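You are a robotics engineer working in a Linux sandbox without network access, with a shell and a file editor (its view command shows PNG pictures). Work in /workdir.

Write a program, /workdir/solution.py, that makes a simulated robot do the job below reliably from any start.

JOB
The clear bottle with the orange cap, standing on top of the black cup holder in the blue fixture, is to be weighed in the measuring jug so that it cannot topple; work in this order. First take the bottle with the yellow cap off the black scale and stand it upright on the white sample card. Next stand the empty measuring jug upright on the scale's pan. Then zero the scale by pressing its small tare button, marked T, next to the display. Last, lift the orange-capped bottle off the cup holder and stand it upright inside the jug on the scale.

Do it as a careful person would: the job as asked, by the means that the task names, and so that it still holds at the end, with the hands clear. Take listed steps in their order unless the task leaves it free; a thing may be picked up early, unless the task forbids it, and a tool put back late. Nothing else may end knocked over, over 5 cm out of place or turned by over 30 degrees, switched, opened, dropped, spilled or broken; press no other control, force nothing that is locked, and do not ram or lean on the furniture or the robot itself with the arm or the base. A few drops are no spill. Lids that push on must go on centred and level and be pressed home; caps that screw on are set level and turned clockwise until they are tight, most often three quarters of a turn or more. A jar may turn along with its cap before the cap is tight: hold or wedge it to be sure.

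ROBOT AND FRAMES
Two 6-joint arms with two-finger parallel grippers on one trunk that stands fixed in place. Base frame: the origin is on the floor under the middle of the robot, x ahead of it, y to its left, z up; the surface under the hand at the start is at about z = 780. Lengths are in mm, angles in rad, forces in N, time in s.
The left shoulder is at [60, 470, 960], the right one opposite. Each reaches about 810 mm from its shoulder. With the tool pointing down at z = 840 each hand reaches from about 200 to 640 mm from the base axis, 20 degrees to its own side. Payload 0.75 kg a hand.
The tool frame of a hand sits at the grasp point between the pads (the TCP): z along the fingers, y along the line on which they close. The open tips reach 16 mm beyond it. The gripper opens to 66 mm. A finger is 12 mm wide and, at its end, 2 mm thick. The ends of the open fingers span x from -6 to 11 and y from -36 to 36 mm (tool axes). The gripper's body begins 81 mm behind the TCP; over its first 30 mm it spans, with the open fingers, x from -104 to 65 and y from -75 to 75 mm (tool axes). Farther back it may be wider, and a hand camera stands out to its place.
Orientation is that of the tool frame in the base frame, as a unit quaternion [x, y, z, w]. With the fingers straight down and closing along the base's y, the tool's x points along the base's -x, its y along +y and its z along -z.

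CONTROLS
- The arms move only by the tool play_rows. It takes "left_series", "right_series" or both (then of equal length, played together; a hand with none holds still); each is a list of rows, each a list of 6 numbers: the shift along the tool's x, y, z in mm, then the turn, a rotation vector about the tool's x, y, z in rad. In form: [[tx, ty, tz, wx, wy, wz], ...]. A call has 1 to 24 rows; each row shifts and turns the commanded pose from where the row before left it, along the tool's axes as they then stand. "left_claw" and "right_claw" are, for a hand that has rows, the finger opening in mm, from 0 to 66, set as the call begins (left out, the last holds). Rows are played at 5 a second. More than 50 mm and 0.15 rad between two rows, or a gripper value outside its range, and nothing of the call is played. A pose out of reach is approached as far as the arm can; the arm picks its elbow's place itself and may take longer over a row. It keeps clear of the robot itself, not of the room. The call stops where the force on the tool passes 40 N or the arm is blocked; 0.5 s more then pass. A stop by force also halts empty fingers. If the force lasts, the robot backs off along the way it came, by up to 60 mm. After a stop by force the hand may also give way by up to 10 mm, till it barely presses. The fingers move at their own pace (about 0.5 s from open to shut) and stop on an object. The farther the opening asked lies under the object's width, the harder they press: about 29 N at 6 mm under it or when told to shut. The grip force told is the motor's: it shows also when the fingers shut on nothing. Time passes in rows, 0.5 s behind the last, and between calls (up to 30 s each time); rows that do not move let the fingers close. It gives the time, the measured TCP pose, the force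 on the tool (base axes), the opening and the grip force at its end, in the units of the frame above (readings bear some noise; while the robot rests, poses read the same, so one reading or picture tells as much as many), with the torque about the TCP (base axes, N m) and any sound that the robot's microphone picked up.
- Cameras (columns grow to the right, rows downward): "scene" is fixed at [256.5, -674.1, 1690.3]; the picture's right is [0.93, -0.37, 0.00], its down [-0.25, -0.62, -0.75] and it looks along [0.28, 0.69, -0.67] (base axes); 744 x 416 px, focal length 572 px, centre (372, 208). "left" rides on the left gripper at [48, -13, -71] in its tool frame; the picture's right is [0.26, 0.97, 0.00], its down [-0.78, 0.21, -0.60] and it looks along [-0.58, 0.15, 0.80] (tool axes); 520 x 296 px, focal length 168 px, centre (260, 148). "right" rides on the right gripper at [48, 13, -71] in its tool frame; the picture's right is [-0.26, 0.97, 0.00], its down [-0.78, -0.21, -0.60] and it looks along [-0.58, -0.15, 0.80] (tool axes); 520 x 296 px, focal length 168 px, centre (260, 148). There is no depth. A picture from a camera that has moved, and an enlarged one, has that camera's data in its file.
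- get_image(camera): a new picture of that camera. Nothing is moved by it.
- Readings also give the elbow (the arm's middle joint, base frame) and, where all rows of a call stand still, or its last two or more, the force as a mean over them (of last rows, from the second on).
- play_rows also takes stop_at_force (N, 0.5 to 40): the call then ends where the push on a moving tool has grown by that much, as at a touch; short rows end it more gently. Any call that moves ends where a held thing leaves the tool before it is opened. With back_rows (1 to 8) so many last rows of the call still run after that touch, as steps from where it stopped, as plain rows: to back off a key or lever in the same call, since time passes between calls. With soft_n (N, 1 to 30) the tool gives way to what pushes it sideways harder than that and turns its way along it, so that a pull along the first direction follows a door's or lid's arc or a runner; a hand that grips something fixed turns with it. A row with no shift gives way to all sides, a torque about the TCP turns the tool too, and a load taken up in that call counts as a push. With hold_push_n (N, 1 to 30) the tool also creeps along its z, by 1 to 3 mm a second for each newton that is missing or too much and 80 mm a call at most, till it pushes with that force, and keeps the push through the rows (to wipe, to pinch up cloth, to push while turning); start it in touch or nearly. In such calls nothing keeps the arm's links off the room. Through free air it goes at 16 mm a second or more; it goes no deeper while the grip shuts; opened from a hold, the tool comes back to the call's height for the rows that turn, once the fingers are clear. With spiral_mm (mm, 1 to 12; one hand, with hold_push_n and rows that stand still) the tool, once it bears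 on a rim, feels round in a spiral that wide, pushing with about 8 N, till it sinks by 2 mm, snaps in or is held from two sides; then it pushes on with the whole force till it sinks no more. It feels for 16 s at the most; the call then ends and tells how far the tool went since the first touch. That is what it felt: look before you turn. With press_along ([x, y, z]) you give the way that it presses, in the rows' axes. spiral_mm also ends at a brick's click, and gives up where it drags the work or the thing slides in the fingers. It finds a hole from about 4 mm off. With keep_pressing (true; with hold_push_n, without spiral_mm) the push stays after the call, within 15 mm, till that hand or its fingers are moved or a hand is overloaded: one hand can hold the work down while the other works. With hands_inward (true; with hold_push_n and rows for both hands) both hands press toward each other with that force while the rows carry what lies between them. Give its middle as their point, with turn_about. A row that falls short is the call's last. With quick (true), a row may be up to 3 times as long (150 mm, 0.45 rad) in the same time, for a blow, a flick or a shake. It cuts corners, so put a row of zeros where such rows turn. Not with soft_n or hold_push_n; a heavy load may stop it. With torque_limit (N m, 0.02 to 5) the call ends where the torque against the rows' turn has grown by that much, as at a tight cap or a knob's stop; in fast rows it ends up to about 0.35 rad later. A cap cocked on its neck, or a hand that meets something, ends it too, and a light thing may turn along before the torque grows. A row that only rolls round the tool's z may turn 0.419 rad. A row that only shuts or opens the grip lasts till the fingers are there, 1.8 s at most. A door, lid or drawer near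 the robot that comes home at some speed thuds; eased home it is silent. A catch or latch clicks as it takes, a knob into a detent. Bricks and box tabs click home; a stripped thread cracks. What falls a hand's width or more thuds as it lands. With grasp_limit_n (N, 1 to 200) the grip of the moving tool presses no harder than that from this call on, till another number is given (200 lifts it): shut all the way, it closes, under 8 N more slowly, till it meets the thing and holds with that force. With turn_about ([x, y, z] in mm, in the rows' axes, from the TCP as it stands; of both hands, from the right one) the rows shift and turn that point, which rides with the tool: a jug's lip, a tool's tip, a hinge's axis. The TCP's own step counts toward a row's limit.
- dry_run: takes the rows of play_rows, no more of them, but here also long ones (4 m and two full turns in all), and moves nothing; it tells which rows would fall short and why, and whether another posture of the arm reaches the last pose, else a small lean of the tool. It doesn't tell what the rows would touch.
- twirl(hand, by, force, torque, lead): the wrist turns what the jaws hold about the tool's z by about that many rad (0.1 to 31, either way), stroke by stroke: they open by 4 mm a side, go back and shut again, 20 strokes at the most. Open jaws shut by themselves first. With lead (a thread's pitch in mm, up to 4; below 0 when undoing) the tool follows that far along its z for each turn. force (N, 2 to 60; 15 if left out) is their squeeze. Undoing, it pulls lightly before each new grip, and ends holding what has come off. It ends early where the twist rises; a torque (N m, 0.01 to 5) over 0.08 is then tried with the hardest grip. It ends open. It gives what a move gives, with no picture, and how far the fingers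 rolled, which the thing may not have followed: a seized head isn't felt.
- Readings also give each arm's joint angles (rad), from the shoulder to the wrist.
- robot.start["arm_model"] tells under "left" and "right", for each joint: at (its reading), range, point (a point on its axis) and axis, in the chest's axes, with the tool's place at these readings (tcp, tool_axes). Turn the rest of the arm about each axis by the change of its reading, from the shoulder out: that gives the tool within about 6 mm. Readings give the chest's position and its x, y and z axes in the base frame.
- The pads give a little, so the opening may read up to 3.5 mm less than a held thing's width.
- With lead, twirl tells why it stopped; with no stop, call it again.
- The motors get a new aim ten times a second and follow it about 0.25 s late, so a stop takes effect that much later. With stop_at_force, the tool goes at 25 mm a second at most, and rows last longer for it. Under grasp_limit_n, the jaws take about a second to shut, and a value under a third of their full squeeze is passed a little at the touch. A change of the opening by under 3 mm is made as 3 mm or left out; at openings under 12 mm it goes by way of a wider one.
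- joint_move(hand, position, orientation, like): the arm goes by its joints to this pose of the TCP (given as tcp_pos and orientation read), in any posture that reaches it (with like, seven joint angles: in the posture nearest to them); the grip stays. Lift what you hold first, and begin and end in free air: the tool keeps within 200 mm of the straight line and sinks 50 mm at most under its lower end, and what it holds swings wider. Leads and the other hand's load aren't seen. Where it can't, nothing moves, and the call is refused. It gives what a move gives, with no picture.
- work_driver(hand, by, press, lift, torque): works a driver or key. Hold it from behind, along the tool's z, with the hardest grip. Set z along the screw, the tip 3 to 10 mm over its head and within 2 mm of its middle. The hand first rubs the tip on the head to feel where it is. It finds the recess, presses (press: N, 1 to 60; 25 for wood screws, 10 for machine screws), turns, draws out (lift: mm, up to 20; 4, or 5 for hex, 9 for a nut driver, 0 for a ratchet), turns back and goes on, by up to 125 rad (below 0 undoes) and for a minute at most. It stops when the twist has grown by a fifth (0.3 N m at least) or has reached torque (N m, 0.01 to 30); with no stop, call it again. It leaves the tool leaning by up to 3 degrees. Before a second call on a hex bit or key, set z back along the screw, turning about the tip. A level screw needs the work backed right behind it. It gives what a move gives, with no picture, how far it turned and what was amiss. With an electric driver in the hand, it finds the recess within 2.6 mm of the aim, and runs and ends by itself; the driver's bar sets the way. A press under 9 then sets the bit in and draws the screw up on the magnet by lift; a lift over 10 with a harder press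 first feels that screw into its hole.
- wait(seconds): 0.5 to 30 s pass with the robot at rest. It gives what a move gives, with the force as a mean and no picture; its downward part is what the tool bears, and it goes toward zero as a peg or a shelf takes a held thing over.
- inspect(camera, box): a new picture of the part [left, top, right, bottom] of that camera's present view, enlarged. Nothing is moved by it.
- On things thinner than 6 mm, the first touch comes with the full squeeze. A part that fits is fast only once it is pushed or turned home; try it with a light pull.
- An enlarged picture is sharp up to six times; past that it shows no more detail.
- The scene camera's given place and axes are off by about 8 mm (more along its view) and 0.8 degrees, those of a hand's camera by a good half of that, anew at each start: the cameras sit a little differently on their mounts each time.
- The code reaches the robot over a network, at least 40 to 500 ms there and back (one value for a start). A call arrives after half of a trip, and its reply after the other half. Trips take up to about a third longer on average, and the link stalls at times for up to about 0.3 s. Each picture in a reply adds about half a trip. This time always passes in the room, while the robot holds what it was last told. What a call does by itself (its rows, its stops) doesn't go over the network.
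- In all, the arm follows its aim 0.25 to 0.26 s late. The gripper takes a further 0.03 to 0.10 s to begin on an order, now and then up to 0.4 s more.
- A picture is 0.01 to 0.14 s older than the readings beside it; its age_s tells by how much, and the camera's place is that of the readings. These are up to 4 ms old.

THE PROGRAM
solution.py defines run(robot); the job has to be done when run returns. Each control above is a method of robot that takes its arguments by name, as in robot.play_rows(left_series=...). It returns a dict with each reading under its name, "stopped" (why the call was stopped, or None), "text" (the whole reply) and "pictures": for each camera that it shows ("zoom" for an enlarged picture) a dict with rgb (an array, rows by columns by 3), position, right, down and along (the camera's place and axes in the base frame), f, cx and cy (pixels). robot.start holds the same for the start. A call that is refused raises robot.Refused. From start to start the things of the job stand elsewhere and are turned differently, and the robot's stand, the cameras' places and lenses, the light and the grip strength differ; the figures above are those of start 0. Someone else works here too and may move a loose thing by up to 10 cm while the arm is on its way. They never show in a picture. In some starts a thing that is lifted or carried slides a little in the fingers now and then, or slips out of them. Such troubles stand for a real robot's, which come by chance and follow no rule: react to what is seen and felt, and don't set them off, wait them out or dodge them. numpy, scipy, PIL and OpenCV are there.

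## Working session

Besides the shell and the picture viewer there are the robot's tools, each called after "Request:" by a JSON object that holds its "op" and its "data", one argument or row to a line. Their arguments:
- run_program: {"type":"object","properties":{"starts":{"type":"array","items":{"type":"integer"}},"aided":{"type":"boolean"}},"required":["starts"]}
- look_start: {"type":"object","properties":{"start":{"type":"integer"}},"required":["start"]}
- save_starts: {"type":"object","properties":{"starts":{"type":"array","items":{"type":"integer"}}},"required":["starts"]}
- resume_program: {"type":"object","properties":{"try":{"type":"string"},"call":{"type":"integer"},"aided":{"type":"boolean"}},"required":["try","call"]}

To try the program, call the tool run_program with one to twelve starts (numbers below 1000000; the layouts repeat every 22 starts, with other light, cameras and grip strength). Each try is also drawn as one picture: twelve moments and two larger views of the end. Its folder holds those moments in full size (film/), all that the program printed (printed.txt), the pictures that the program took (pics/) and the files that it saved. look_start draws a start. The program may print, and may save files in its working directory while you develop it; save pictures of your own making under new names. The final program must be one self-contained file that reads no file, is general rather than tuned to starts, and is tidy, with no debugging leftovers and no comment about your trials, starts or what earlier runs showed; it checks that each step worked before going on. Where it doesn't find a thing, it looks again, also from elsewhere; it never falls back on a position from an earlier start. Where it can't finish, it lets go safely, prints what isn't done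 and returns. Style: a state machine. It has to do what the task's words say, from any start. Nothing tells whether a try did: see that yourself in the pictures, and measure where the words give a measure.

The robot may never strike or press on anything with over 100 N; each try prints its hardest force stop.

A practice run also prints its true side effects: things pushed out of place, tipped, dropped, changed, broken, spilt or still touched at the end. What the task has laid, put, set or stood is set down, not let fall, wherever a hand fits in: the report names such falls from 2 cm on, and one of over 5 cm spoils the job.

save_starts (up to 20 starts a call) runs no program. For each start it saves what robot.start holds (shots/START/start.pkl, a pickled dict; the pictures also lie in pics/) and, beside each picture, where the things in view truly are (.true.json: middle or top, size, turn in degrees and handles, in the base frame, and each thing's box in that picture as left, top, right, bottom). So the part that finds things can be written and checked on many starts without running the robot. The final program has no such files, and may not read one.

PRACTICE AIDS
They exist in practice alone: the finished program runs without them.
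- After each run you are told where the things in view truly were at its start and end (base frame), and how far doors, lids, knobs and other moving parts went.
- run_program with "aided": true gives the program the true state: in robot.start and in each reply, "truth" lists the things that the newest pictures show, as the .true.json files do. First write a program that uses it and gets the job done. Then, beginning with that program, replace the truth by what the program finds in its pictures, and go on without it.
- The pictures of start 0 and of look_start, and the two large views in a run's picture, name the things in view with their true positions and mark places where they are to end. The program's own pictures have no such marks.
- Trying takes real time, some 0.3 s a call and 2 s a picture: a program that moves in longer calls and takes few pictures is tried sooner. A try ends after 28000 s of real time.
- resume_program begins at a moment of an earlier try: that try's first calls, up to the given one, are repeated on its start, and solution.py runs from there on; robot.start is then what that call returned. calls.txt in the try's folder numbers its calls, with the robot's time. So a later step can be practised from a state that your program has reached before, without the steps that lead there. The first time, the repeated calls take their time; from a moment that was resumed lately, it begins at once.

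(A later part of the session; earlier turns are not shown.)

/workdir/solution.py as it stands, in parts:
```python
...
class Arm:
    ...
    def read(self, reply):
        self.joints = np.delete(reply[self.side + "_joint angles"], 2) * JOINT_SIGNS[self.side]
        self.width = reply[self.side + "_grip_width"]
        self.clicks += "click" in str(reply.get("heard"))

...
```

```bash
cd /workdir && cat src/70_job.py
```

```text
# ----------------------------------------------------------------------------------- the job

class State(Enum):
    """The states of the job; each is handled by the method of its name."""

    SURVEY = auto()
    CALIBRATE = auto()
    CHOOSE = auto()
    SEARCH = auto()
    APPROACH = auto()
    PICK_UP = auto()
    LIFT = auto()
    CARRY = auto()
    PUT_DOWN = auto()
    AIM = auto()
    TARE = auto()
    REVIEW = auto()
    RECOVER = auto()
    GIVE_UP = auto()
    DONE = auto()


Step = namedtuple("Step", "words kind")
CLEAR_SCALE = Step("stand the yellow-capped bottle on the card", YELLOW)
PLACE_JUG = Step("stand the jug on the scale", JUG)
ZERO_SCALE = Step("zero the scale", None)
PLACE_BOTTLE = Step("stand the orange-capped bottle in the jug", ORANGE)
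STEPS = (CLEAR_SCALE, PLACE_JUG, ZERO_SCALE, PLACE_BOTTLE)
VISITS_ALLOWED = {State.CHOOSE: 14, State.RECOVER: 12, State.SEARCH: 4}


class Job:
    """The state machine. Each state does one thing, checks it and names the next state."""

    def __init__(self, robot):
        self.robot, self.world = robot, World()
        self.eyes, self.planner = Eyes(robot, self.world), Planner(self.world)
        self.arms = {side: Arm(robot, self.world, side) for side in SIDES}
        self.parked, self.unseen, self.visits = set(), set(), Counter()
        self.step = self.grip = self.stopover = self.press = None
        self.holding = self.tared = False

    def run(self):
        state = State.SURVEY
        while state is not State.DONE:
            self.visits[state, self.step] += 1
            if self.visits[state, self.step] > VISITS_ALLOWED.get(state, 8):
                state = State.GIVE_UP
            state = self.attempt(getattr(self, state.name.lower())) or State.RECOVER

    def attempt(self, action):
        """Do something; if that fails, say why and give None."""
        try:
            return action()
        except (Setback, self.robot.Refused) as why:
            print(f"Setback in {action.__name__.replace('_', ' ')}: {why}")
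            return None

    # What is done and what comes next.

    def stands_at(self, kind, point, within):
        return kind in self.world and apart(self.world[kind], point) < within

    def is_done(self, step):
        world = self.world
        filled = (JUG in world and self.stands_at(ORANGE, world[JUG], 30)
                  and world[ORANGE][2] < HOLDER_Z)
        if step is CLEAR_SCALE:
            return CARD in world and self.stands_at(YELLOW, world[CARD], 14)
        if step is PLACE_JUG:
            return (SCALE in world and self.stands_at(JUG, world.pan(), 24 if self.tared else 14)
                    and (self.tared or self.planner.handle_misfit(world[JUG][3]) < deg(28)))
        return self.tared if step is ZERO_SCALE else filled

    def next_step(self):
        return next((step for step in STEPS if not self.is_done(step)), None)

    def ready_to_press(self, arm, planned):
        """Look whether the jug is still on the pan and the button where the hand is going."""
        self.eyes.look(arm)
        return (self.next_step() is ZERO_SCALE
                and planned.distance(self.planner.on_button(*self.press)) < 15)

    def destination(self):
        """Where the thing of the present step is to stand next, as the room now is."""
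        if self.stopover is not None:
            return self.stopover
        if self.step is CLEAR_SCALE:
            return standing(YELLOW, self.world[CARD], CARD_Z)
        if self.step is PLACE_JUG:
            return standing(JUG, self.world.pan(), PAN_Z)
        return standing(ORANGE, self.world[JUG], PAN_Z + JUG_FLOOR)

    # The states.

    def survey(self):
        """Clear the scene camera's view and find the things."""
        for choice in range(3):
            self.park(choice)
            if len(self.eyes.look()) == len(KINDS):
                break
        return State.CALIBRATE

    def calibrate(self):
        """Let each hand look at the things from several sides, to learn where it truly is."""
        for side in SIDES:
            arm = self.work_with(side)
            arm.claw(OPEN)
            self.eyes.take(arm)
            for pitch, z in ((deg(15), 1180), (deg(50), 1130), (0.0, 1130)):
                self.look_from(side, self.best_lookout(side, pitch, z))
        return State.CHOOSE

    def choose(self):
        """Take up the first step that is not done, and plan how to hold its thing."""
        if any(kind not in self.world for kind in KINDS):
            return State.SEARCH
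        if self.planner.fixture is None:
            self.planner.fixture = self.world[ORANGE]
        if any(self.world.seen_by(side) < 4 for side in SIDES):
            return State.CALIBRATE
        self.step, self.stopover = self.next_step(), None
        if self.step is None:
            return State.REVIEW
        if self.step is not CLEAR_SCALE and self.is_done(PLACE_BOTTLE):
            return State.GIVE_UP
        if self.step is ZERO_SCALE:
            return State.AIM
        for self.stopover in [None, *self.planner.stopovers(self.step.kind)[:12]]:
            self.grip = self.planner.transfer(self.step.kind, self.destination())
            if self.grip:
                return State.APPROACH
        raise Setback(f"no hand can bring {self.step.kind.name} to its place")

    def search(self):
        """Look for what is missing, with the arms elsewhere and then with the hands' cameras."""
        visit = self.visits[State.SEARCH, self.step]
        self.park(visit % 3)
        self.eyes.look()
        for side, heading in itertools.product(SIDES, (30, 55, 5)):
            if any(kind not in self.world for kind in KINDS):
                self.work_with(side)
                out = in_front(side, deg(heading), 250 + 40 * visit, SAFE_Z, deg(visit % 2 * 30))
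                self.look_from(side, gate(side, out))
        return State.CHOOSE

    def approach(self):
        """Bring the hand near the thing and see whether the planned hold still suits."""
        kind, planned = self.grip.kind, self.grip
        arm = self.work_with(planned.side)
        self.go_to(arm, self.planner.hover(arm.side, planned.stance))
        if kind not in self.eyes.look(arm) and kind not in self.unseen:
            self.unseen.add(kind)
            self.world.forget(kind)
            raise Setback(f"{kind.name} is not seen where it was")
        self.unseen.discard(kind)
        self.grip = self.planner.regrip(planned)
        suits = (planned.stance.distance(self.grip.stance) < 15 and self.next_step() is self.step
                 and self.planner.set_downs(self.grip, self.destination())
                 and (kind is not JUG or self.planner.on_plain_wall(self.grip, deg(8))))
        return State.PICK_UP if suits else State.CHOOSE

    def pick_up(self):
        """Lower the open fingers round the cap or over the wall, and shut them.

        If the thing has moved, or can't be made out at the first try, draw back to look again.
        """
        arm, grip = self.arms[self.grip.side], self.grip
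        arm.settle(self.planner.raised(arm.side, grip.stance, ABOVE), pace=10, within=4)
        doubt = not self.eyes.confirms(arm, grip.kind) and self.visits[State.PICK_UP, self.step] % 2
        if doubt or self.planner.regrip(grip).stance.distance(grip.stance) > 5:
            arm.glide(self.planner.hover(arm.side, grip.stance), pace=10)
            return State.CHOOSE
        arm.glide(self.planner.raised(arm.side, grip.stance, 12), pace=8)
        arm.settle(grip.stance, pace=6, within=2.5)
        self.holding = True
        self.world.forget(grip.kind)
        self.tared = self.tared and grip.kind is not JUG
        arm.claw(SHUT)
        self.check_grip()
        return State.LIFT

    def lift(self):
        """Raise the thing off its ground and see that it hangs in the fingers."""
        arm = self.arms[self.grip.side]
        arm.settle(self.planner.raised(arm.side, self.grip.stance, LIFT), pace=8, within=7)
        self.check_grip()
        return State.CARRY

    def carry(self):
        """Take the held thing to over its place, and see that the place is still there."""
        point = self.destination()
        ends = self.planner.set_downs(self.grip, point)
        if not ends:
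            return self.put_back()
        self.bring_over(ends[0][1])
        self.eyes.look(kinds=[kind for kind in KINDS if kind is not self.grip.kind])
        if self.next_step() is not self.step:
            return self.put_back()
        return State.PUT_DOWN if apart(point, self.destination()) < 8 else State.CARRY

    def put_down(self):
        """Lower the held thing until it stands, let go, draw back and look at it."""
        arm, grip = self.arms[self.grip.side], self.grip
        end = self.planner.holding(grip, self.destination(), arm.stance.turn)
        if grip.kind is ORANGE and self.stopover is None:
            arm.settle(end.shifted((JUG_HEIGHT + 28) * UP), pace=12, within=3)
            arm.lower(end.shifted(70 * UP))
        self.set_down(end)
        if grip.kind not in self.eyes.look(arm):
            self.world.forget(grip.kind)
        return State.CHOOSE

    def aim(self):
        """Bring the right hand down beside the jug, over the tare button."""
        presses = self.planner.button_presses()
        if not presses:
            raise Setback("the tare button cannot be reached")
        self.press = presses[(self.visits[State.AIM, self.step] - 1) // 2 % len(presses)]
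        arm, planned = self.work_with("right"), self.planner.on_button(*self.press)
        self.go_to(arm, planned.shifted((JUG_HEIGHT + ABOVE) * UP))
        if not self.ready_to_press(arm, planned):
            return State.CHOOSE
        arm.lower(planned.shifted(2 * ABOVE * UP))
        return State.TARE if self.ready_to_press(arm, planned) else State.CHOOSE

    def tare(self):
        """Press the button with the shut fingers and read the display.

        Every second press goes on past the click. If the display stays illegible, three clicks
        are taken for proof.
        """
        arm, stance = self.arms["right"], self.planner.on_button(*self.press)
        arm.claw(SHUT)
        arm.glide(stance.shifted(26 * UP), pace=12)
        arm.settle(stance.shifted(10 * UP), pace=8, within=1.5)
        arm.touch_down(40, step=2, strain=11, till_click=self.visits[State.TARE, self.step] % 2)
        arm.relax()
        arm.glide(stance.shifted(2 * ABOVE * UP), pace=12)
        self.look_from("right", vantage("right", self.world[SCALE]))
        self.tared = self.eyes.reads_zero(arm) or arm.clicks >= 3
        if not self.tared:
            raise Setback("the display does not show zero")
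        return State.CHOOSE

    def review(self):
        """With the hands clear, see that everything still stands."""
        self.park()
        unseen = {YELLOW, JUG, ORANGE} - self.eyes.look()
        for side, kind in itertools.product(SIDES, (YELLOW, ORANGE, JUG)):
            if kind in unseen:
                self.work_with(side)
                unseen -= self.look_from(side, vantage(side, self.world[kind]))
        for kind in unseen - {JUG}:
            self.world.forget(kind)
        if self.next_step():
            return State.CHOOSE
        self.park(sides=[side for side in SIDES if side not in self.parked])
        print("The job is done.")
        return State.DONE

    def recover(self):
        """Go on with what is still held; otherwise get the hands clear and look afresh."""
        if self.holding and self.has_grip():
            return State.CARRY
        self.clear_hands()
        self.eyes.look()
        return State.CHOOSE

    def give_up(self):
        """Stand down what is held, draw back and tell what is left."""
        for action in (self.put_back, self.stand_below):
            if self.holding and self.has_grip():
                self.attempt(action)
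        self.attempt(self.clear_hands)
        for step in STEPS:
            if not self.is_done(step):
                print("Not done:", step.words)
        return State.DONE

    # Moving the empty hands.

    def withdraw(self, arm):
        """Bring a hand up to where it can swing freely."""
        if arm.stance and gate(arm.side, arm.stance).distance(arm.stance) > 25:
            arm.glide(gate(arm.side, arm.stance), pace=30)

    def go_to(self, arm, stance):
        """Bring an empty hand, by way of free air, to a stance near the things."""
        if not arm.stance or arm.stance.distance(stance) > 25:
            self.withdraw(arm)
            arm.jump(gate(arm.side, stance))
        if arm.width < OPEN - 2:
            arm.claw(OPEN)
        arm.settle(stance, pace=25, within=5)

    def park(self, choice=0, sides=SIDES):
        eye = self.robot.start["pictures"]["scene"]["position"]
        for side in sorted(sides, key=lambda side: side in self.parked):
            self.withdraw(self.arms[side])
            self.arms[side].jump(self.planner.parks(side, eye)[2 * choice])
            self.parked.add(side)

    def work_with(self, side):
        """Get the other arm out of the way."""
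        self.park(sides=[other for other in SIDES if other != side and other not in self.parked])
        self.parked.discard(side)
        return self.arms[side]

    def clear_hands(self):
        """Open what is shut on nothing, rise from among the things and park."""
        for arm in self.arms.values():
            if self.holding and arm.side == self.grip.side:
                self.holding = False
                arm.loosen()
            if arm.stance and gate(arm.side, arm.stance).distance(arm.stance) > 25:
                arm.glide(self.planner.raised(arm.side, arm.stance, ABOVE), pace=10)
        self.park()

    def best_lookout(self, side, pitch, z):
        """The stance of this pitch and height from which a hand's camera shows most things."""
        obstacles = self.planner.obstacles()
        stances = [in_front(side, heading, radius + 120 * np.sin(pitch), z, pitch)
                   for heading in deg(np.arange(0, 71, 10)) for radius in (240, 300, 360, 420)]
        return max((stance for stance in stances if self.planner.room(side, stance, obstacles) > 60
                    and self.world.joints(side, stance)[2] > STRETCHED),
                   key=lambda stance: self.eyes.worth(side, stance))

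    def look_from(self, side, stance):
        arm = self.arms[side]
        self.withdraw(arm)
        arm.jump(stance)
        arm.claw(OPEN)
        return self.eyes.look(arm)

    # Moving what is held.

    def has_grip(self):
        low, high = (0.8, 9) if self.grip.kind is JUG else (28, 47)
        return low < self.arms[self.grip.side].width < high

    def check_grip(self):
        if not self.has_grip():
            raise Setback(f"{self.grip.kind.name} is not in the fingers")

    def bring_over(self, end):
        """Carry the held thing to over where a stance would stand it."""
        arm = self.arms[self.grip.side]
        way = self.planner.route(self.grip, arm.stance, end)
        if not way:
            raise Setback(f"there is no way for {self.grip.kind.name}")
        for stance in way:
            arm.settle(stance, pace=18 if arm.stance.distance(stance) > 70 else 8, within=7)
            self.check_grip()

    def set_down(self, end):
        """Lower the held thing from just over a stance until it stands, and leave it."""
        arm = self.arms[self.grip.side]
        arm.settle(self.planner.raised(arm.side, end, 28), pace=8, within=3)
        arm.glide(end.shifted(14 * UP), pace=5, learning=False)
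        self.check_grip()
        self.release(30)

    def release(self, depth):
        """Feel for the ground under the held thing, open the fingers and draw back."""
        arm, grip = self.arms[self.grip.side], self.grip
        arm.touch_down(depth, step=3, strain=5)
        arm.relax()
        pose = self.planner.carried(grip, arm.stance)
        pose[2] = min((ground + grip.kind.height for ground in self.eyes.grounds(grip.kind, pose)),
                      key=lambda z: abs(z - pose[2]))
        self.holding = False
        self.world.put(grip.kind, pose)
        arm.loosen()
        for stance in self.planner.way_in(arm.side, arm.stance)[2:0:-1]:
            arm.glide(stance, pace=10)

    def put_back(self):
        """Stand the held thing where it was taken from."""
        self.bring_over(self.grip.stance)
        self.set_down(self.grip.stance)
        return State.CHOOSE

    def stand_below(self):
        """Stand the held thing on whatever lies under it."""
        self.release(self.arms[self.grip.side].tcp()[2] - TABLE_Z)


def run(robot):
    Job(robot).run()
```

```bash
cd /workdir && cp -r src /tmp/src_v22 && cat w/build.sh && w/build.sh && wc -l solution.py && awk 'length>100' solution.py | wc -l && grep -n -i -E "truth|open\(|pickle|debug|start[0-9]|trial|TODO" solution.py; python3 -m pyflakes solution.py 2>&1 | head; python3 -c "import ast;ast.parse(open('solution.py').read())"; tail -5 solution.py
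```

```text
#!/bin/sh
cd /workdir; cat src/*.py > solution.py; [ "$1" = dev ] && cat w/hook.py >> solution.py; python3 -c "import ast;ast.parse(open('solution.py').read())" && wc -l solution.py
1712 solution.py
1712 solution.py
0
python3.13: No module named pyflakes
        self.release(self.arms[self.grip.side].tcp()[2] - TABLE_Z)


def run(robot):
    Job(robot).run()
```

Request:
{"op": "run_program", "data": {
  "starts": [200,201,202,203,204,205,206,207,208,209,210,211],
  "aided": false
}}

```text
start 200: the program ran to its end; ended at 390 s after 267 calls; force stops 0; side effects: none; picture: runs/030_start200/film.png
truly, at the start (base frame, mm): spare bottle with the yellow cap middle [398.0, -193.0, 893.0], turned -90.0 degrees; test card top [586.0, 161.0, 782.0], turned -14.0 degrees; measuring jug middle [367.0, 94.0, 852.0], turned -162.0 degrees; bench scale pan top [398.0, -193.0, 798.0], turned -90.0 degrees; bench scale tare button middle [294.0, -248.0, 799.0], slid to -0.0 (shut 0.0, open 2.0); plastic bottle middle [772.0, -377.0, 1111.0], turned 142.0 degrees; bottle cap middle [398.0, -193.0, 983.0], turned -90.0 degrees; bottle cap middle [650.0, 497.0, 1000.0], turned -60.0 degrees; clamp lever middle [624.0, -395.0, 954.0], turned to 0.0 degrees (shut 0.0, open 75.0); front hold-down finger middle [696.0, -420.0, 1019.0], turned to 0.0 degrees (shut 0.0, open 80.0); black star knob middle [669.0, -376.0, 960.0], turned to 0.0 degrees (shut 0.0, open 270.0); tall bottle middle [650.0, 497.0, 893.0], turned -60.0 degrees
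truly, at the end (base frame, mm): spare bottle with the yellow cap middle [587.0, 159.0, 878.0], turned -58.0 degrees; test card top [587.0, 161.0, 782.0], turned -14.0 degrees; measuring jug middle [393.0, -179.0, 870.0], turned 122.0 degrees; bench scale tare button middle [294.0, -248.0, 799.0], slid to -0.0 (shut 0.0, open 2.0); plastic bottle middle [401.0, -192.0, 897.0], turned 173.0 degrees; bottle cap middle [650.0, 497.0, 1000.0], turned -60.0 degrees; hex key middle [520.0, -610.0, 782.0], turned -70.0 degrees; bottle cap middle [401.0, -192.0, 987.0], turned 173.0 degrees; clamp lever middle [624.0, -395.0, 954.0], turned to 0.0 degrees (shut 0.0, open 75.0); brass thumb screw middle [636.0, -402.0, 921.0], turned to 0.0 degrees (shut 0.0, open 360.0)
truly, parts that move: bench scale tare button slides from 0 (shut) to 2 (open) mm: -0 at the start, -0 to 2 on the way, -0 at the end; clamp lever turns from 0 (shut) to 75 (open) degrees: 0 at the start, 0 to 0 on the way, 0 at the end; front hold-down finger turns from 0 (shut) to 80 (open) degrees: 0 at the start, 0 to 0 on the way, 0 at the end; black star knob turns from 0 (shut) to 270 (open) degrees: 0 at the start, 0 to 0 on the way, 0 at the end; brass thumb screw turns from 0 (shut) to 360 (open) degrees: 0 at the start, 0 to 0 on the way, 0 at the end; front probe tip slides from 0 (shut) to 4 (open) mm: 3.2 at the start, 3.2 to 3.4 on the way, 3.4 at the end; rear hold-down finger turns from 0 (shut) to 80 (open) degrees: -0 at the start, -0 to -0 on the way, -0 at the end
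The job is done.

start 201: the program ran to its end; ended at 337 s after 244 calls; force stops 0; side effects: none; picture: runs/030_start201/film.png
truly, at the start (base frame, mm): spare bottle with the yellow cap middle [398.0, -160.0, 893.0], turned -90.0 degrees; test card top [653.0, 239.0, 782.0], turned 48.0 degrees; measuring jug middle [320.0, 103.0, 852.0], turned -20.0 degrees; bench scale pan top [398.0, -160.0, 798.0], turned -90.0 degrees; bench scale tare button middle [294.0, -215.0, 799.0], slid to -0.0 (shut 0.0, open 2.0); plastic bottle middle [779.0, -402.0, 1111.0], turned -66.0 degrees; bottle cap middle [398.0, -160.0, 983.0], turned -90.0 degrees; bottle cap middle [650.0, 530.0, 1000.0], turned -60.0 degrees; clamp lever middle [624.0, -395.0, 954.0], turned to 0.0 degrees (shut 0.0, open 75.0); front hold-down finger middle [696.0, -420.0, 1019.0], turned to 0.0 degrees (shut 0.0, open 80.0); black star knob middle [669.0, -376.0, 960.0], turned to 0.0 degrees (shut 0.0, open 270.0); tall bottle middle [650.0, 530.0, 893.0], turned -60.0 degrees
truly, at the end (base frame, mm): spare bottle with the yellow cap middle [655.0, 234.0, 878.0], turned -49.0 degrees; test card top [654.0, 239.0, 782.0], turned 48.0 degrees; measuring jug middle [414.0, -166.0, 870.0], turned -14.0 degrees; plastic bottle middle [401.0, -159.0, 897.0], turned -29.0 degrees; bottle cap middle [650.0, 530.0, 1000.0], turned -60.0 degrees; hex key middle [520.0, -610.0, 782.0], turned -70.0 degrees; clamp lever middle [624.0, -395.0, 954.0], turned to 0.0 degrees (shut 0.0, open 75.0)
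truly, parts that move: bench scale tare button slides from 0 (shut) to 2 (open) mm: -0 at the start, -0 to 2 on the way, -0 at the end; clamp lever turns from 0 (shut) to 75 (open) degrees: 0 at the start, 0 to 0 on the way, 0 at the end; front hold-down finger turns from 0 (shut) to 80 (open) degrees: 0 at the start, 0 to 0 on the way, 0 at the end; black star knob turns from 0 (shut) to 270 (open) degrees: 0 at the start, 0 to 0 on the way, 0 at the end; brass thumb screw turns from 0 (shut) to 360 (open) degrees: 0 at the start, 0 to 0 on the way, 0 at the end; rear hold-down finger turns from 0 (shut) to 80 (open) degrees: -0 at the start, -0 to -0 on the way, -0 at the end; rear steel lock screw turns from 0 (shut) to 180 (open) degrees: 0 at the start, 0 to 0 on the way, 0 at the end; front probe tip slides from 0 (shut) to 4 (open) mm: 3.4 at the start, 3.4 to 3.4 on the way, 3.4 at the end
The job is done.

start 202: the program ran to its end; ended at 448 s after 283 calls; force stops 0; side effects: none; picture: runs/030_start202/film.png
truly, at the start (base frame, mm): spare bottle with the yellow cap middle [398.0, -74.0, 893.0], turned -90.0 degrees; test card top [719.0, 295.0, 782.0], turned 163.0 degrees; measuring jug middle [452.0, 290.0, 852.0], turned 80.0 degrees; bench scale pan top [398.0, -74.0, 798.0], turned -90.0 degrees; plastic bottle middle [759.0, -265.0, 1111.0], turned -2.0 degrees; bottle cap middle [650.0, 616.0, 1000.0], turned -60.0 degrees; clamp lever middle [624.0, -295.0, 954.0], turned to 0.0 degrees (shut 0.0, open 75.0); hex key middle [520.0, -510.0, 782.0], turned -70.0 degrees; bottle cap middle [398.0, -74.0, 983.0], turned -90.0 degrees; front hold-down finger middle [696.0, -320.0, 1019.0], turned to 0.0 degrees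 (shut 0.0, open 80.0)
truly, at the end (base frame, mm): spare bottle with the yellow cap middle [726.0, 294.0, 878.0], turned -42.0 degrees; test card top [720.0, 295.0, 782.0], turned 163.0 degrees; measuring jug middle [400.0, -63.0, 870.0], turned 108.0 degrees; plastic bottle middle [406.0, -77.0, 897.0], turned 30.0 degrees; hex key middle [520.0, -510.0, 782.0], turned -70.0 degrees; spanner middle [505.0, -720.0, 784.0], turned -96.0 degrees
truly, parts that move: clamp lever turns from 0 (shut) to 75 (open) degrees: 0 at the start, 0 to 0 on the way, 0 at the end; front hold-down finger turns from 0 (shut) to 80 (open) degrees: 0 at the start, 0 to 0 on the way, 0 at the end; bench scale tare button slides from 0 (shut) to 2 (open) mm: -0 at the start, -0 to 2 on the way, -0 at the end; black star knob turns from 0 (shut) to 270 (open) degrees: 0 at the start, 0 to 0 on the way, 0 at the end; brass thumb screw turns from 0 (shut) to 360 (open) degrees: 0 at the start, 0 to 0 on the way, 0 at the end; front probe tip slides from 0 (shut) to 4 (open) mm: 3.2 at the start, 3.2 to 3.3 on the way, 3.3 at the end; height gauge slide slides from 0 (shut) to 190 (open) mm: 0 at the start, 0 to 0 on the way, 0 at the end; rear hold-down finger turns from 0 (shut) to 80 (open) degrees: -0 at the start, -0 to -0 on the way, -0 at the end
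The job is done.

start 203: the program ran to its end; ended at 319 s after 228 calls; force stops 0; side effects: none; picture: runs/030_start203/film.png
truly, at the start (base frame, mm): spare bottle with the yellow cap middle [398.0, -185.0, 893.0], turned -90.0 degrees; test card top [702.0, 168.0, 782.0], turned -136.0 degrees; measuring jug middle [443.0, 29.0, 852.0], turned -56.0 degrees; bench scale pan top [398.0, -185.0, 798.0], turned -90.0 degrees; bench scale tare button middle [294.0, -240.0, 799.0], slid to -0.0 (shut 0.0, open 2.0); plastic bottle middle [739.0, -288.0, 1111.0], turned 38.0 degrees; bottle cap middle [398.0, -185.0, 983.0], turned -90.0 degrees; bottle cap middle [650.0, 505.0, 1000.0], turned -60.0 degrees; clamp lever middle [624.0, -295.0, 954.0], turned to 0.0 degrees (shut 0.0, open 75.0); bench scale middle [380.0, -185.0, 789.0], turned -90.0 degrees; tall bottle middle [650.0, 505.0, 893.0], turned -60.0 degrees
truly, at the end (base frame, mm): spare bottle with the yellow cap middle [702.0, 171.0, 878.0], turned -52.0 degrees; test card top [702.0, 168.0, 782.0], turned -136.0 degrees; measuring jug middle [409.0, -195.0, 870.0], turned -56.0 degrees; bench scale tare button middle [294.0, -240.0, 799.0], slid to -0.0 (shut 0.0, open 2.0); plastic bottle middle [405.0, -181.0, 897.0], turned 64.0 degrees; bottle cap middle [650.0, 505.0, 1000.0], turned -60.0 degrees; hex key middle [520.0, -510.0, 782.0], turned -70.0 degrees; bottle cap middle [405.0, -181.0, 987.0], turned 64.0 degrees; spanner middle [505.0, -720.0, 784.0], turned -96.0 degrees
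truly, parts that move: bench scale tare button slides from 0 (shut) to 2 (open) mm: -0 at the start, -0 to 2 on the way, -0 at the end; clamp lever turns from 0 (shut) to 75 (open) degrees: 0 at the start, 0 to 0 on the way, 0 at the end; black star knob turns from 0 (shut) to 270 (open) degrees: 0 at the start, 0 to 0 on the way, 0 at the end; front hold-down finger turns from 0 (shut) to 80 (open) degrees: 0 at the start, 0 to 0 on the way, 0 at the end; brass thumb screw turns from 0 (shut) to 360 (open) degrees: 0 at the start, 0 to 0 on the way, 0 at the end; front probe tip slides from 0 (shut) to 4 (open) mm: 3.2 at the start, 3.2 to 3.4 on the way, 3.4 at the end; left probe tip slides from 0 (shut) to 4 (open) mm: 3 at the start, 2.9 to 3 on the way, 2.9 at the end; rear hold-down finger turns from 0 (shut) to 80 (open) degrees: -0 at the start, -0 to -0 on the way, -0 at the end
The job is done.

start 204: the program ran to its end; ended at 290 s after 203 calls; force stops 0; side effects: none; picture: runs/030_start204/film.png
truly, at the start (base frame, mm): spare bottle with the yellow cap middle [398.0, 42.0, 893.0], turned -90.0 degrees; test card top [604.0, 304.0, 782.0], turned -1.0 degrees; measuring jug middle [331.0, 248.0, 852.0], turned 16.0 degrees; bench scale pan top [398.0, 42.0, 798.0], turned -90.0 degrees; bench scale tare button middle [294.0, -13.0, 799.0], slid to -0.0 (shut 0.0, open 2.0); plastic bottle middle [755.0, -318.0, 1111.0], turned -102.0 degrees; jug top [317.0, 244.0, 784.0], turned 16.0 degrees; bottle cap middle [398.0, 42.0, 983.0], turned -90.0 degrees; clamp lever middle [624.0, -295.0, 954.0], turned to 0.0 degrees (shut 0.0, open 75.0); hex key middle [520.0, -510.0, 782.0], turned -70.0 degrees; brass thumb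 screw middle [636.0, -302.0, 921.0], turned to 0.0 degrees (shut 0.0, open 360.0); front hold-down finger middle [696.0, -320.0, 1019.0], turned to 0.0 degrees (shut 0.0, open 80.0)
truly, at the end (base frame, mm): spare bottle with the yellow cap middle [605.0, 307.0, 878.0], turned -55.0 degrees; test card top [604.0, 304.0, 782.0], turned -1.0 degrees; measuring jug middle [415.0, 39.0, 870.0], turned -13.0 degrees; bench scale pan top [398.0, 42.0, 798.0], turned -90.0 degrees; bench scale tare button middle [294.0, -13.0, 799.0], slid to -0.0 (shut 0.0, open 2.0); plastic bottle middle [408.0, 51.0, 897.0], turned -58.0 degrees; jug top [400.0, 42.0, 802.0], turned -13.0 degrees; hex key middle [520.0, -510.0, 782.0], turned -70.0 degrees; bottle cap middle [650.0, 732.0, 1000.0], turned -60.0 degrees; spanner middle [505.0, -720.0, 784.0], turned -96.0 degrees; bottle cap middle [605.0, 307.0, 967.0], turned -55.0 degrees
truly, parts that move: bench scale tare button slides from 0 (shut) to 2 (open) mm: -0 at the start, -0 to 2 on the way, -0 at the end; clamp lever turns from 0 (shut) to 75 (open) degrees: 0 at the start, 0 to 0 on the way, 0 at the end; brass thumb screw turns from 0 (shut) to 360 (open) degrees: 0 at the start, 0 to 0 on the way, 0 at the end; front hold-down finger turns from 0 (shut) to 80 (open) degrees: 0 at the start, 0 to 0 on the way, 0 at the end; black star knob turns from 0 (shut) to 270 (open) degrees: 0 at the start, 0 to 0 on the way, 0 at the end; front probe tip slides from 0 (shut) to 4 (open) mm: 3.2 at the start, 3.2 to 3.2 on the way, 3.2 at the end; rear hold-down finger turns from 0 (shut) to 80 (open) degrees: -0 at the start, -0 to -0 on the way, -0 at the end
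The job is done.

start 205: the program ran to its end; ended at 438 s after 282 calls; force stops 0; side effects: none; picture: runs/030_start205/film.png
truly, at the start (base frame, mm): spare bottle with the yellow cap middle [337.0, -130.0, 893.0], turned -90.0 degrees; test card top [501.0, 238.0, 782.0], turned 54.0 degrees; measuring jug middle [303.0, 208.0, 852.0], turned 110.0 degrees; bench scale pan top [337.0, -130.0, 798.0], turned -90.0 degrees; bench scale tare button middle [233.0, -185.0, 799.0], slid to -0.0 (shut 0.0, open 2.0); plastic bottle middle [771.0, -307.0, 1111.0], turned -127.0 degrees; bottle cap middle [589.0, 560.0, 1000.0], turned -60.0 degrees; bottle cap middle [337.0, -130.0, 983.0], turned -90.0 degrees; tall bottle middle [589.0, 560.0, 893.0], turned -60.0 degrees; clamp lever middle [624.0, -295.0, 954.0], turned to 0.0 degrees (shut 0.0, open 75.0); hex key middle [520.0, -510.0, 782.0], turned -70.0 degrees; sample bottle two middle [549.0, 680.0, 875.0], turned -98.0 degrees; front hold-down finger middle [696.0, -320.0, 1019.0], turned to 0.0 degrees (shut 0.0, open 80.0)
truly, at the end (base frame, mm): spare bottle with the yellow cap middle [503.0, 235.0, 878.0], turned -54.0 degrees; test card top [502.0, 238.0, 782.0], turned 54.0 degrees; measuring jug middle [327.0, -119.0, 870.0], turned 119.0 degrees; bench scale tare button middle [233.0, -185.0, 799.0], slid to -0.0 (shut 0.0, open 2.0); plastic bottle middle [337.0, -122.0, 897.0], turned -90.0 degrees; bottle cap middle [589.0, 560.0, 1000.0], turned -60.0 degrees; sample bottle two middle [549.0, 680.0, 875.0], turned -98.0 degrees; tall bottle middle [589.0, 560.0, 893.0], turned -60.0 degrees; hex key middle [520.0, -510.0, 782.0], turned -70.0 degrees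; bottle cap middle [503.0, 235.0, 967.0], turned -54.0 degrees; spanner middle [505.0, -720.0, 784.0], turned -96.0 degrees; sample bottle one middle [549.0, 790.0, 875.0], turned -80.0 degrees
truly, parts that move: bench scale tare button slides from 0 (shut) to 2 (open) mm: -0 at the start, -0 to 2 on the way, -0 at the end; clamp lever turns from 0 (shut) to 75 (open) degrees: 0 at the start, 0 to 0 on the way, 0 at the end; front hold-down finger turns from 0 (shut) to 80 (open) degrees: 0 at the start, 0 to 0 on the way, 0 at the end; black star knob turns from 0 (shut) to 270 (open) degrees: 0 at the start, 0 to 0 on the way, 0 at the end; front probe tip slides from 0 (shut) to 4 (open) mm: 3.4 at the start, 3.4 to 3.4 on the way, 3.4 at the end
Setback in carry: the right arm was stopped: stopped in row 1 (right hand): the held thing left the tool; the commanded pose is now the measured one
The job is done.

start 206: the program ran to its end; ended at 350 s after 240 calls; force stops 0; side effects: none; picture: runs/030_start206/film.png
truly, at the start (base frame, mm): spare bottle with the yellow cap middle [398.0, -118.0, 893.0], turned -90.0 degrees; test card top [687.0, 143.0, 782.0], turned -41.0 degrees; measuring jug middle [365.0, 236.0, 852.0], turned -12.0 degrees; bench scale pan top [398.0, -118.0, 798.0], turned -90.0 degrees; bench scale tare button middle [294.0, -173.0, 799.0], slid to -0.0 (shut 0.0, open 2.0); plastic bottle middle [731.0, -190.0, 1111.0], turned 175.0 degrees; bottle cap middle [650.0, 572.0, 1000.0], turned -60.0 degrees; bottle cap middle [398.0, -118.0, 983.0], turned -90.0 degrees; hex key middle [520.0, -410.0, 782.0], turned -70.0 degrees
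truly, at the end (base frame, mm): spare bottle with the yellow cap middle [689.0, 140.0, 878.0], turned -58.0 degrees; measuring jug middle [407.0, -125.0, 870.0], turned -56.0 degrees; bench scale tare button middle [294.0, -173.0, 799.0], slid to -0.0 (shut 0.0, open 2.0); plastic bottle middle [403.0, -110.0, 897.0], turned -161.0 degrees; spanner middle [505.0, -620.0, 784.0], turned -96.0 degrees; hex key middle [520.0, -410.0, 782.0], turned -70.0 degrees
truly, parts that move: bench scale tare button slides from 0 (shut) to 2 (open) mm: -0 at the start, -0 to 2 on the way, -0 at the end; clamp lever turns from 0 (shut) to 75 (open) degrees: 0 at the start, 0 to 0 on the way, 0 at the end; black star knob turns from 0 (shut) to 270 (open) degrees: 0 at the start, 0 to 0 on the way, 0 at the end; brass thumb screw turns from 0 (shut) to 360 (open) degrees: 0 at the start, 0 to 0 on the way, 0 at the end; front hold-down finger turns from 0 (shut) to 80 (open) degrees: 0 at the start, 0 to 0 on the way, 0 at the end; front probe tip slides from 0 (shut) to 4 (open) mm: 3.4 at the start, 3.4 to 3.4 on the way, 3.4 at the end; left probe tip slides from 0 (shut) to 4 (open) mm: 3 at the start, 2.9 to 3 on the way, 2.9 at the end; rear hold-down finger turns from 0 (shut) to 80 (open) degrees: -0 at the start, -0 to -0 on the way, -0 at the end
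The job is done.

start 207: the program ran to its end; ended at 304 s after 237 calls; force stops 0; side effects: none; picture: runs/030_start207/film.png
truly, at the start (base frame, mm): spare bottle with the yellow cap middle [398.0, 68.0, 893.0], turned -90.0 degrees; test card top [723.0, 382.0, 782.0], turned -178.0 degrees; measuring jug middle [346.0, 359.0, 852.0], turned 170.0 degrees; bench scale pan top [398.0, 68.0, 798.0], turned -90.0 degrees; plastic bottle middle [761.0, -282.0, 1111.0], turned 18.0 degrees; bottle cap middle [398.0, 68.0, 983.0], turned -90.0 degrees; hex key middle [520.0, -460.0, 782.0], turned -70.0 degrees; clamp lever middle [624.0, -245.0, 954.0], turned to 0.0 degrees (shut 0.0, open 75.0)
truly, at the end (base frame, mm): spare bottle with the yellow cap middle [725.0, 378.0, 878.0], turned -48.0 degrees; measuring jug middle [390.0, 78.0, 870.0], turned 115.0 degrees; bench scale pan top [398.0, 68.0, 798.0], turned -90.0 degrees; bench scale tare button middle [294.0, 13.0, 799.0], slid to -0.0 (shut 0.0, open 2.0); plastic bottle middle [396.0, 65.0, 897.0], turned 60.0 degrees; jug top [396.0, 65.0, 802.0], turned 115.0 degrees; spanner middle [505.0, -670.0, 784.0], turned -96.0 degrees; hex key middle [520.0, -460.0, 782.0], turned -70.0 degrees
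truly, parts that move: clamp lever turns from 0 (shut) to 75 (open) degrees: 0 at the start, 0 to 0 on the way, 0 at the end; bench scale tare button slides from 0 (shut) to 2 (open) mm: -0 at the start, -0 to 2 on the way, -0 at the end; brass thumb screw turns from 0 (shut) to 360 (open) degrees: 0 at the start, 0 to 0 on the way, 0 at the end; front hold-down finger turns from 0 (shut) to 80 (open) degrees: 0 at the start, 0 to 0 on the way, 0 at the end; black star knob turns from 0 (shut) to 270 (open) degrees: 0 at the start, 0 to 0 on the way, 0 at the end; front probe tip slides from 0 (shut) to 4 (open) mm: 3.2 at the start, 3.2 to 3.4 on the way, 3.4 at the end; height gauge slide slides from 0 (shut) to 190 (open) mm: 0 at the start, 0 to 0 on the way, 0 at the end; rear hold-down finger turns from 0 (shut) to 80 (open) degrees: -0 at the start, -0 to -0 on the way, -0 at the end
The job is done.

start 208: the program ran to its end; ended at 353 s after 265 calls; force stops 0; side effects: none; picture: runs/030_start208/film.png
truly, at the start (base frame, mm): spare bottle with the yellow cap middle [398.0, -271.0, 893.0], turned -90.0 degrees; test card top [608.0, 44.0, 782.0], turned 77.0 degrees; measuring jug middle [405.0, -64.0, 852.0], turned 24.0 degrees; bench scale pan top [398.0, -271.0, 798.0], turned -90.0 degrees; bench scale tare button middle [294.0, -326.0, 799.0], slid to -0.0 (shut 0.0, open 2.0); plastic bottle middle [737.0, -285.0, 1111.0], turned 69.0 degrees; bottle cap middle [398.0, -271.0, 983.0], turned -90.0 degrees; bottle cap middle [650.0, 419.0, 1000.0], turned -60.0 degrees; sample bottle two middle [610.0, 539.0, 875.0], turned -98.0 degrees; bench scale middle [380.0, -271.0, 789.0], turned -90.0 degrees; tall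 bottle middle [650.0, 419.0, 893.0], turned -60.0 degrees
truly, at the end (base frame, mm): spare bottle with the yellow cap middle [604.0, 42.0, 878.0], turned -78.0 degrees; test card top [608.0, 44.0, 782.0], turned 77.0 degrees; measuring jug middle [406.0, -284.0, 870.0], turned -61.0 degrees; bench scale pan top [398.0, -271.0, 798.0], turned -90.0 degrees; bench scale tare button middle [294.0, -326.0, 799.0], slid to -0.0 (shut 0.0, open 2.0); plastic bottle middle [404.0, -269.0, 897.0], turned 84.0 degrees; jug top [399.0, -271.0, 802.0], turned -61.0 degrees; bottle cap middle [404.0, -269.0, 987.0], turned 84.0 degrees; hex key middle [520.0, -510.0, 782.0], turned -70.0 degrees; bottle cap middle [650.0, 419.0, 1000.0], turned -60.0 degrees; sample bottle two middle [610.0, 539.0, 875.0], turned -98.0 degrees; sample bottle one middle [610.0, 649.0, 875.0], turned -80.0 degrees; spanner middle [505.0, -720.0, 784.0], turned -96.0 degrees
truly, parts that move: bench scale tare button slides from 0 (shut) to 2 (open) mm: -0 at the start, -0 to 2 on the way, -0 at the end; clamp lever turns from 0 (shut) to 75 (open) degrees: 0 at the start, 0 to 0 on the way, 0 at the end; brass thumb screw turns from 0 (shut) to 360 (open) degrees: 0 at the start, 0 to 0 on the way, 0 at the end; front hold-down finger turns from 0 (shut) to 80 (open) degrees: 0 at the start, 0 to 0 on the way, 0 at the end; black star knob turns from 0 (shut) to 270 (open) degrees: 0 at the start, 0 to 0 on the way, 0 at the end; front probe tip slides from 0 (shut) to 4 (open) mm: 3.2 at the start, 3.2 to 3.3 on the way, 3.3 at the end; left probe tip slides from 0 (shut) to 4 (open) mm: 3 at the start, 3 to 3 on the way, 3 at the end; rear hold-down finger turns from 0 (shut) to 80 (open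) degrees: -0 at the start, -0 to -0 on the way, -0 at the end
The job is done.

start 209: the program ran to its end; ended at 377 s after 235 calls; force stops 0; side effects: none; picture: runs/030_start209/film.png
truly, at the start (base frame, mm): spare bottle with the yellow cap middle [398.0, -74.0, 893.0], turned -90.0 degrees; test card top [652.0, 302.0, 782.0], turned -58.0 degrees; measuring jug middle [297.0, 166.0, 852.0], turned 180.0 degrees; bench scale pan top [398.0, -74.0, 798.0], turned -90.0 degrees; bench scale tare button middle [294.0, -129.0, 799.0], slid to -0.0 (shut 0.0, open 2.0); plastic bottle middle [748.0, -284.0, 1111.0], turned 47.0 degrees; bottle cap middle [650.0, 616.0, 1000.0], turned -60.0 degrees; clamp lever middle [624.0, -295.0, 954.0], turned to 0.0 degrees (shut 0.0, open 75.0); hex key middle [520.0, -510.0, 782.0], turned -70.0 degrees; bottle cap middle [398.0, -74.0, 983.0], turned -90.0 degrees; front hold-down finger middle [696.0, -320.0, 1019.0], turned to 0.0 degrees (shut 0.0, open 80.0)
truly, at the end (base frame, mm): spare bottle with the yellow cap middle [648.0, 304.0, 878.0], turned -47.0 degrees; test card top [652.0, 302.0, 782.0], turned -58.0 degrees; measuring jug middle [392.0, -64.0, 870.0], turned 113.0 degrees; bench scale tare button middle [294.0, -129.0, 799.0], slid to -0.0 (shut 0.0, open 2.0); plastic bottle middle [401.0, -73.0, 897.0], turned 81.0 degrees; bottle cap middle [650.0, 616.0, 1000.0], turned -60.0 degrees; hex key middle [520.0, -510.0, 782.0], turned -70.0 degrees; spanner middle [505.0, -720.0, 784.0], turned -96.0 degrees; tall bottle middle [650.0, 616.0, 893.0], turned -60.0 degrees
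truly, parts that move: bench scale tare button slides from 0 (shut) to 2 (open) mm: -0 at the start, -0 to 2 on the way, -0 at the end; clamp lever turns from 0 (shut) to 75 (open) degrees: 0 at the start, 0 to 0 on the way, 0 at the end; front hold-down finger turns from 0 (shut) to 80 (open) degrees: 0 at the start, 0 to 0 on the way, 0 at the end; black star knob turns from 0 (shut) to 270 (open) degrees: 0 at the start, 0 to 0 on the way, 0 at the end; brass thumb screw turns from 0 (shut) to 360 (open) degrees: 0 at the start, 0 to 0 on the way, 0 at the end; front probe tip slides from 0 (shut) to 4 (open) mm: 3.4 at the start, 3.4 to 3.4 on the way, 3.4 at the end
The job is done.

start 210: the program ran to its end; ended at 313 s after 241 calls; force stops 0; side effects: none; picture: runs/030_start210/film.png
truly, at the start (base frame, mm): spare bottle with the yellow cap middle [398.0, -153.0, 893.0], turned -90.0 degrees; test card top [639.0, 126.0, 782.0], turned -12.0 degrees; measuring jug middle [389.0, 104.0, 852.0], turned 38.0 degrees; bench scale pan top [398.0, -153.0, 798.0], turned -90.0 degrees; bench scale tare button middle [294.0, -208.0, 799.0], slid to -0.0 (shut 0.0, open 2.0); plastic bottle middle [762.0, -393.0, 1111.0], turned 82.0 degrees; bottle cap middle [398.0, -153.0, 983.0], turned -90.0 degrees; bottle cap middle [650.0, 537.0, 1000.0], turned -60.0 degrees; clamp lever middle [624.0, -395.0, 954.0], turned to 0.0 degrees (shut 0.0, open 75.0); front hold-down finger middle [696.0, -420.0, 1019.0], turned to 0.0 degrees (shut 0.0, open 80.0); black star knob middle [669.0, -376.0, 960.0], turned to 0.0 degrees (shut 0.0, open 270.0)
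truly, at the end (base frame, mm): spare bottle with the yellow cap middle [640.0, 121.0, 878.0], turned -59.0 degrees; test card top [639.0, 126.0, 782.0], turned -12.0 degrees; measuring jug middle [410.0, -155.0, 870.0], turned -5.0 degrees; bench scale tare button middle [294.0, -208.0, 799.0], slid to -0.0 (shut 0.0, open 2.0); plastic bottle middle [399.0, -155.0, 897.0], turned 119.0 degrees; hex key middle [520.0, -610.0, 782.0], turned -70.0 degrees; clamp lever middle [624.0, -395.0, 954.0], turned to 0.0 degrees (shut 0.0, open 75.0)
truly, parts that move: bench scale tare button slides from 0 (shut) to 2 (open) mm: -0 at the start, -0 to 2 on the way, -0 at the end; clamp lever turns from 0 (shut) to 75 (open) degrees: 0 at the start, 0 to 0 on the way, 0 at the end; front hold-down finger turns from 0 (shut) to 80 (open) degrees: 0 at the start, 0 to 0 on the way, 0 at the end; black star knob turns from 0 (shut) to 270 (open) degrees: 0 at the start, 0 to 0 on the way, 0 at the end; brass thumb screw turns from 0 (shut) to 360 (open) degrees: 0 at the start, 0 to 0 on the way, 0 at the end; front probe tip slides from 0 (shut) to 4 (open) mm: 3.2 at the start, 3.2 to 3.4 on the way, 3.4 at the end; rear hold-down finger turns from 0 (shut) to 80 (open) degrees: -0 at the start, -0 to -0 on the way, -0 at the end
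The job is done.

start 211: the program ran to its end; ended at 331 s after 223 calls; force stops 0; side effects: none; picture: runs/030_start211/film.png
truly, at the start (base frame, mm): spare bottle with the yellow cap middle [398.0, -17.0, 893.0], turned -90.0 degrees; test card top [703.0, 304.0, 782.0], turned -103.0 degrees; measuring jug middle [441.0, 320.0, 852.0], turned -110.0 degrees; bench scale pan top [398.0, -17.0, 798.0], turned -90.0 degrees; bench scale tare button middle [294.0, -72.0, 799.0], slid to -0.0 (shut 0.0, open 2.0); plastic bottle middle [745.0, -248.0, 1111.0], turned -180.0 degrees; bottle cap middle [398.0, -17.0, 983.0], turned -90.0 degrees; hex key middle [520.0, -460.0, 782.0], turned -70.0 degrees; clamp lever middle [624.0, -245.0, 954.0], turned to 0.0 degrees (shut 0.0, open 75.0)
truly, at the end (base frame, mm): spare bottle with the yellow cap middle [707.0, 308.0, 878.0], turned -49.0 degrees; test card top [703.0, 304.0, 782.0], turned -103.0 degrees; measuring jug middle [410.0, -29.0, 870.0], turned -49.0 degrees; bench scale tare button middle [294.0, -72.0, 799.0], slid to -0.0 (shut 0.0, open 2.0); plastic bottle middle [404.0, -13.0, 897.0], turned -145.0 degrees; bottle cap middle [650.0, 673.0, 1000.0], turned -60.0 degrees; spanner middle [505.0, -670.0, 784.0], turned -96.0 degrees; hex key middle [520.0, -460.0, 782.0], turned -70.0 degrees
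truly, parts that move: bench scale tare button slides from 0 (shut) to 2 (open) mm: -0 at the start, -0 to 2 on the way, -0 at the end; clamp lever turns from 0 (shut) to 75 (open) degrees: 0 at the start, 0 to 0 on the way, 0 at the end; brass thumb screw turns from 0 (shut) to 360 (open) degrees: 0 at the start, 0 to 0 on the way, 0 at the end; black star knob turns from 0 (shut) to 270 (open) degrees: 0 at the start, 0 to 0 on the way, 0 at the end; front hold-down finger turns from 0 (shut) to 80 (open) degrees: 0 at the start, 0 to 0 on the way, 0 at the end
The job is done.
```

View /workdir/runs/030_start205/film.png

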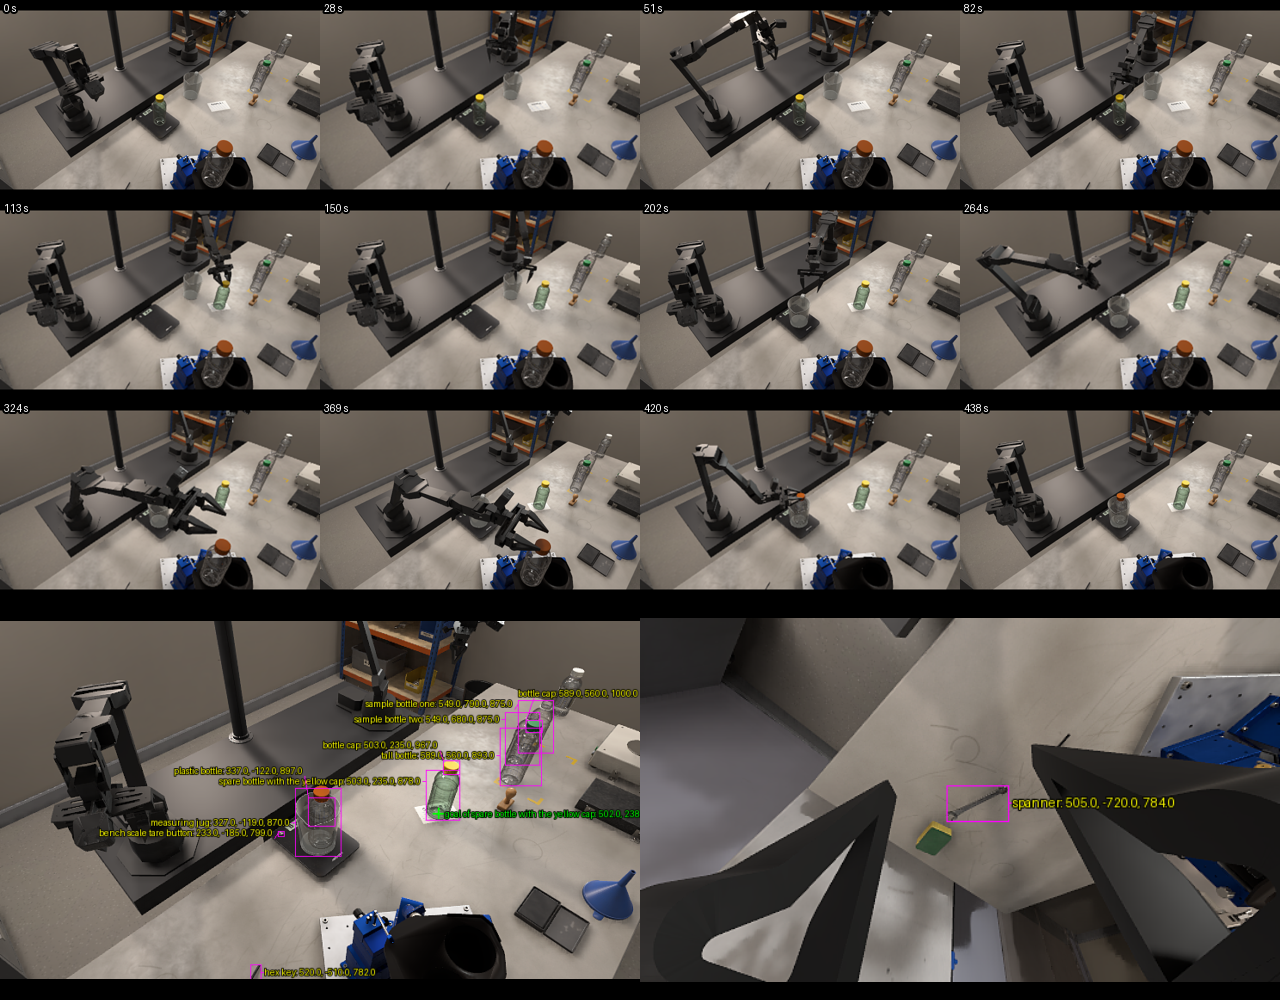

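```bash
cd /workdir && ls runs/030_start205 runs/030_start205/film && cat runs/030_start205/printed.txt && grep -n -i -B12 -A14 "left the tool" runs/030_start205/calls.txt | cut -c1-220; head -5 runs/030_start205/calls.txt | cut -c1-200
```

```text
runs/030_start205:
calls.txt
film
film.png
pics
printed.txt
solution.py

runs/030_start205/film:
00_0s.png
01_28s.png
02_51s.png
03_82s.png
04_113s.png
05_150s.png
06_202s.png
07_264s.png
08_324s.png
09_369s.png
10_420s.png
11_438s.png
Setback in carry: the right arm was stopped: stopped in row 1 (right hand): the held thing left the tool; the commanded pose is now the measured one
The job is done.
1 1.4 s joint_move
2 2.9 s joint_move
3 3.2 s get_image
4 7.2 s inspect
5 9.6 s inspect
```

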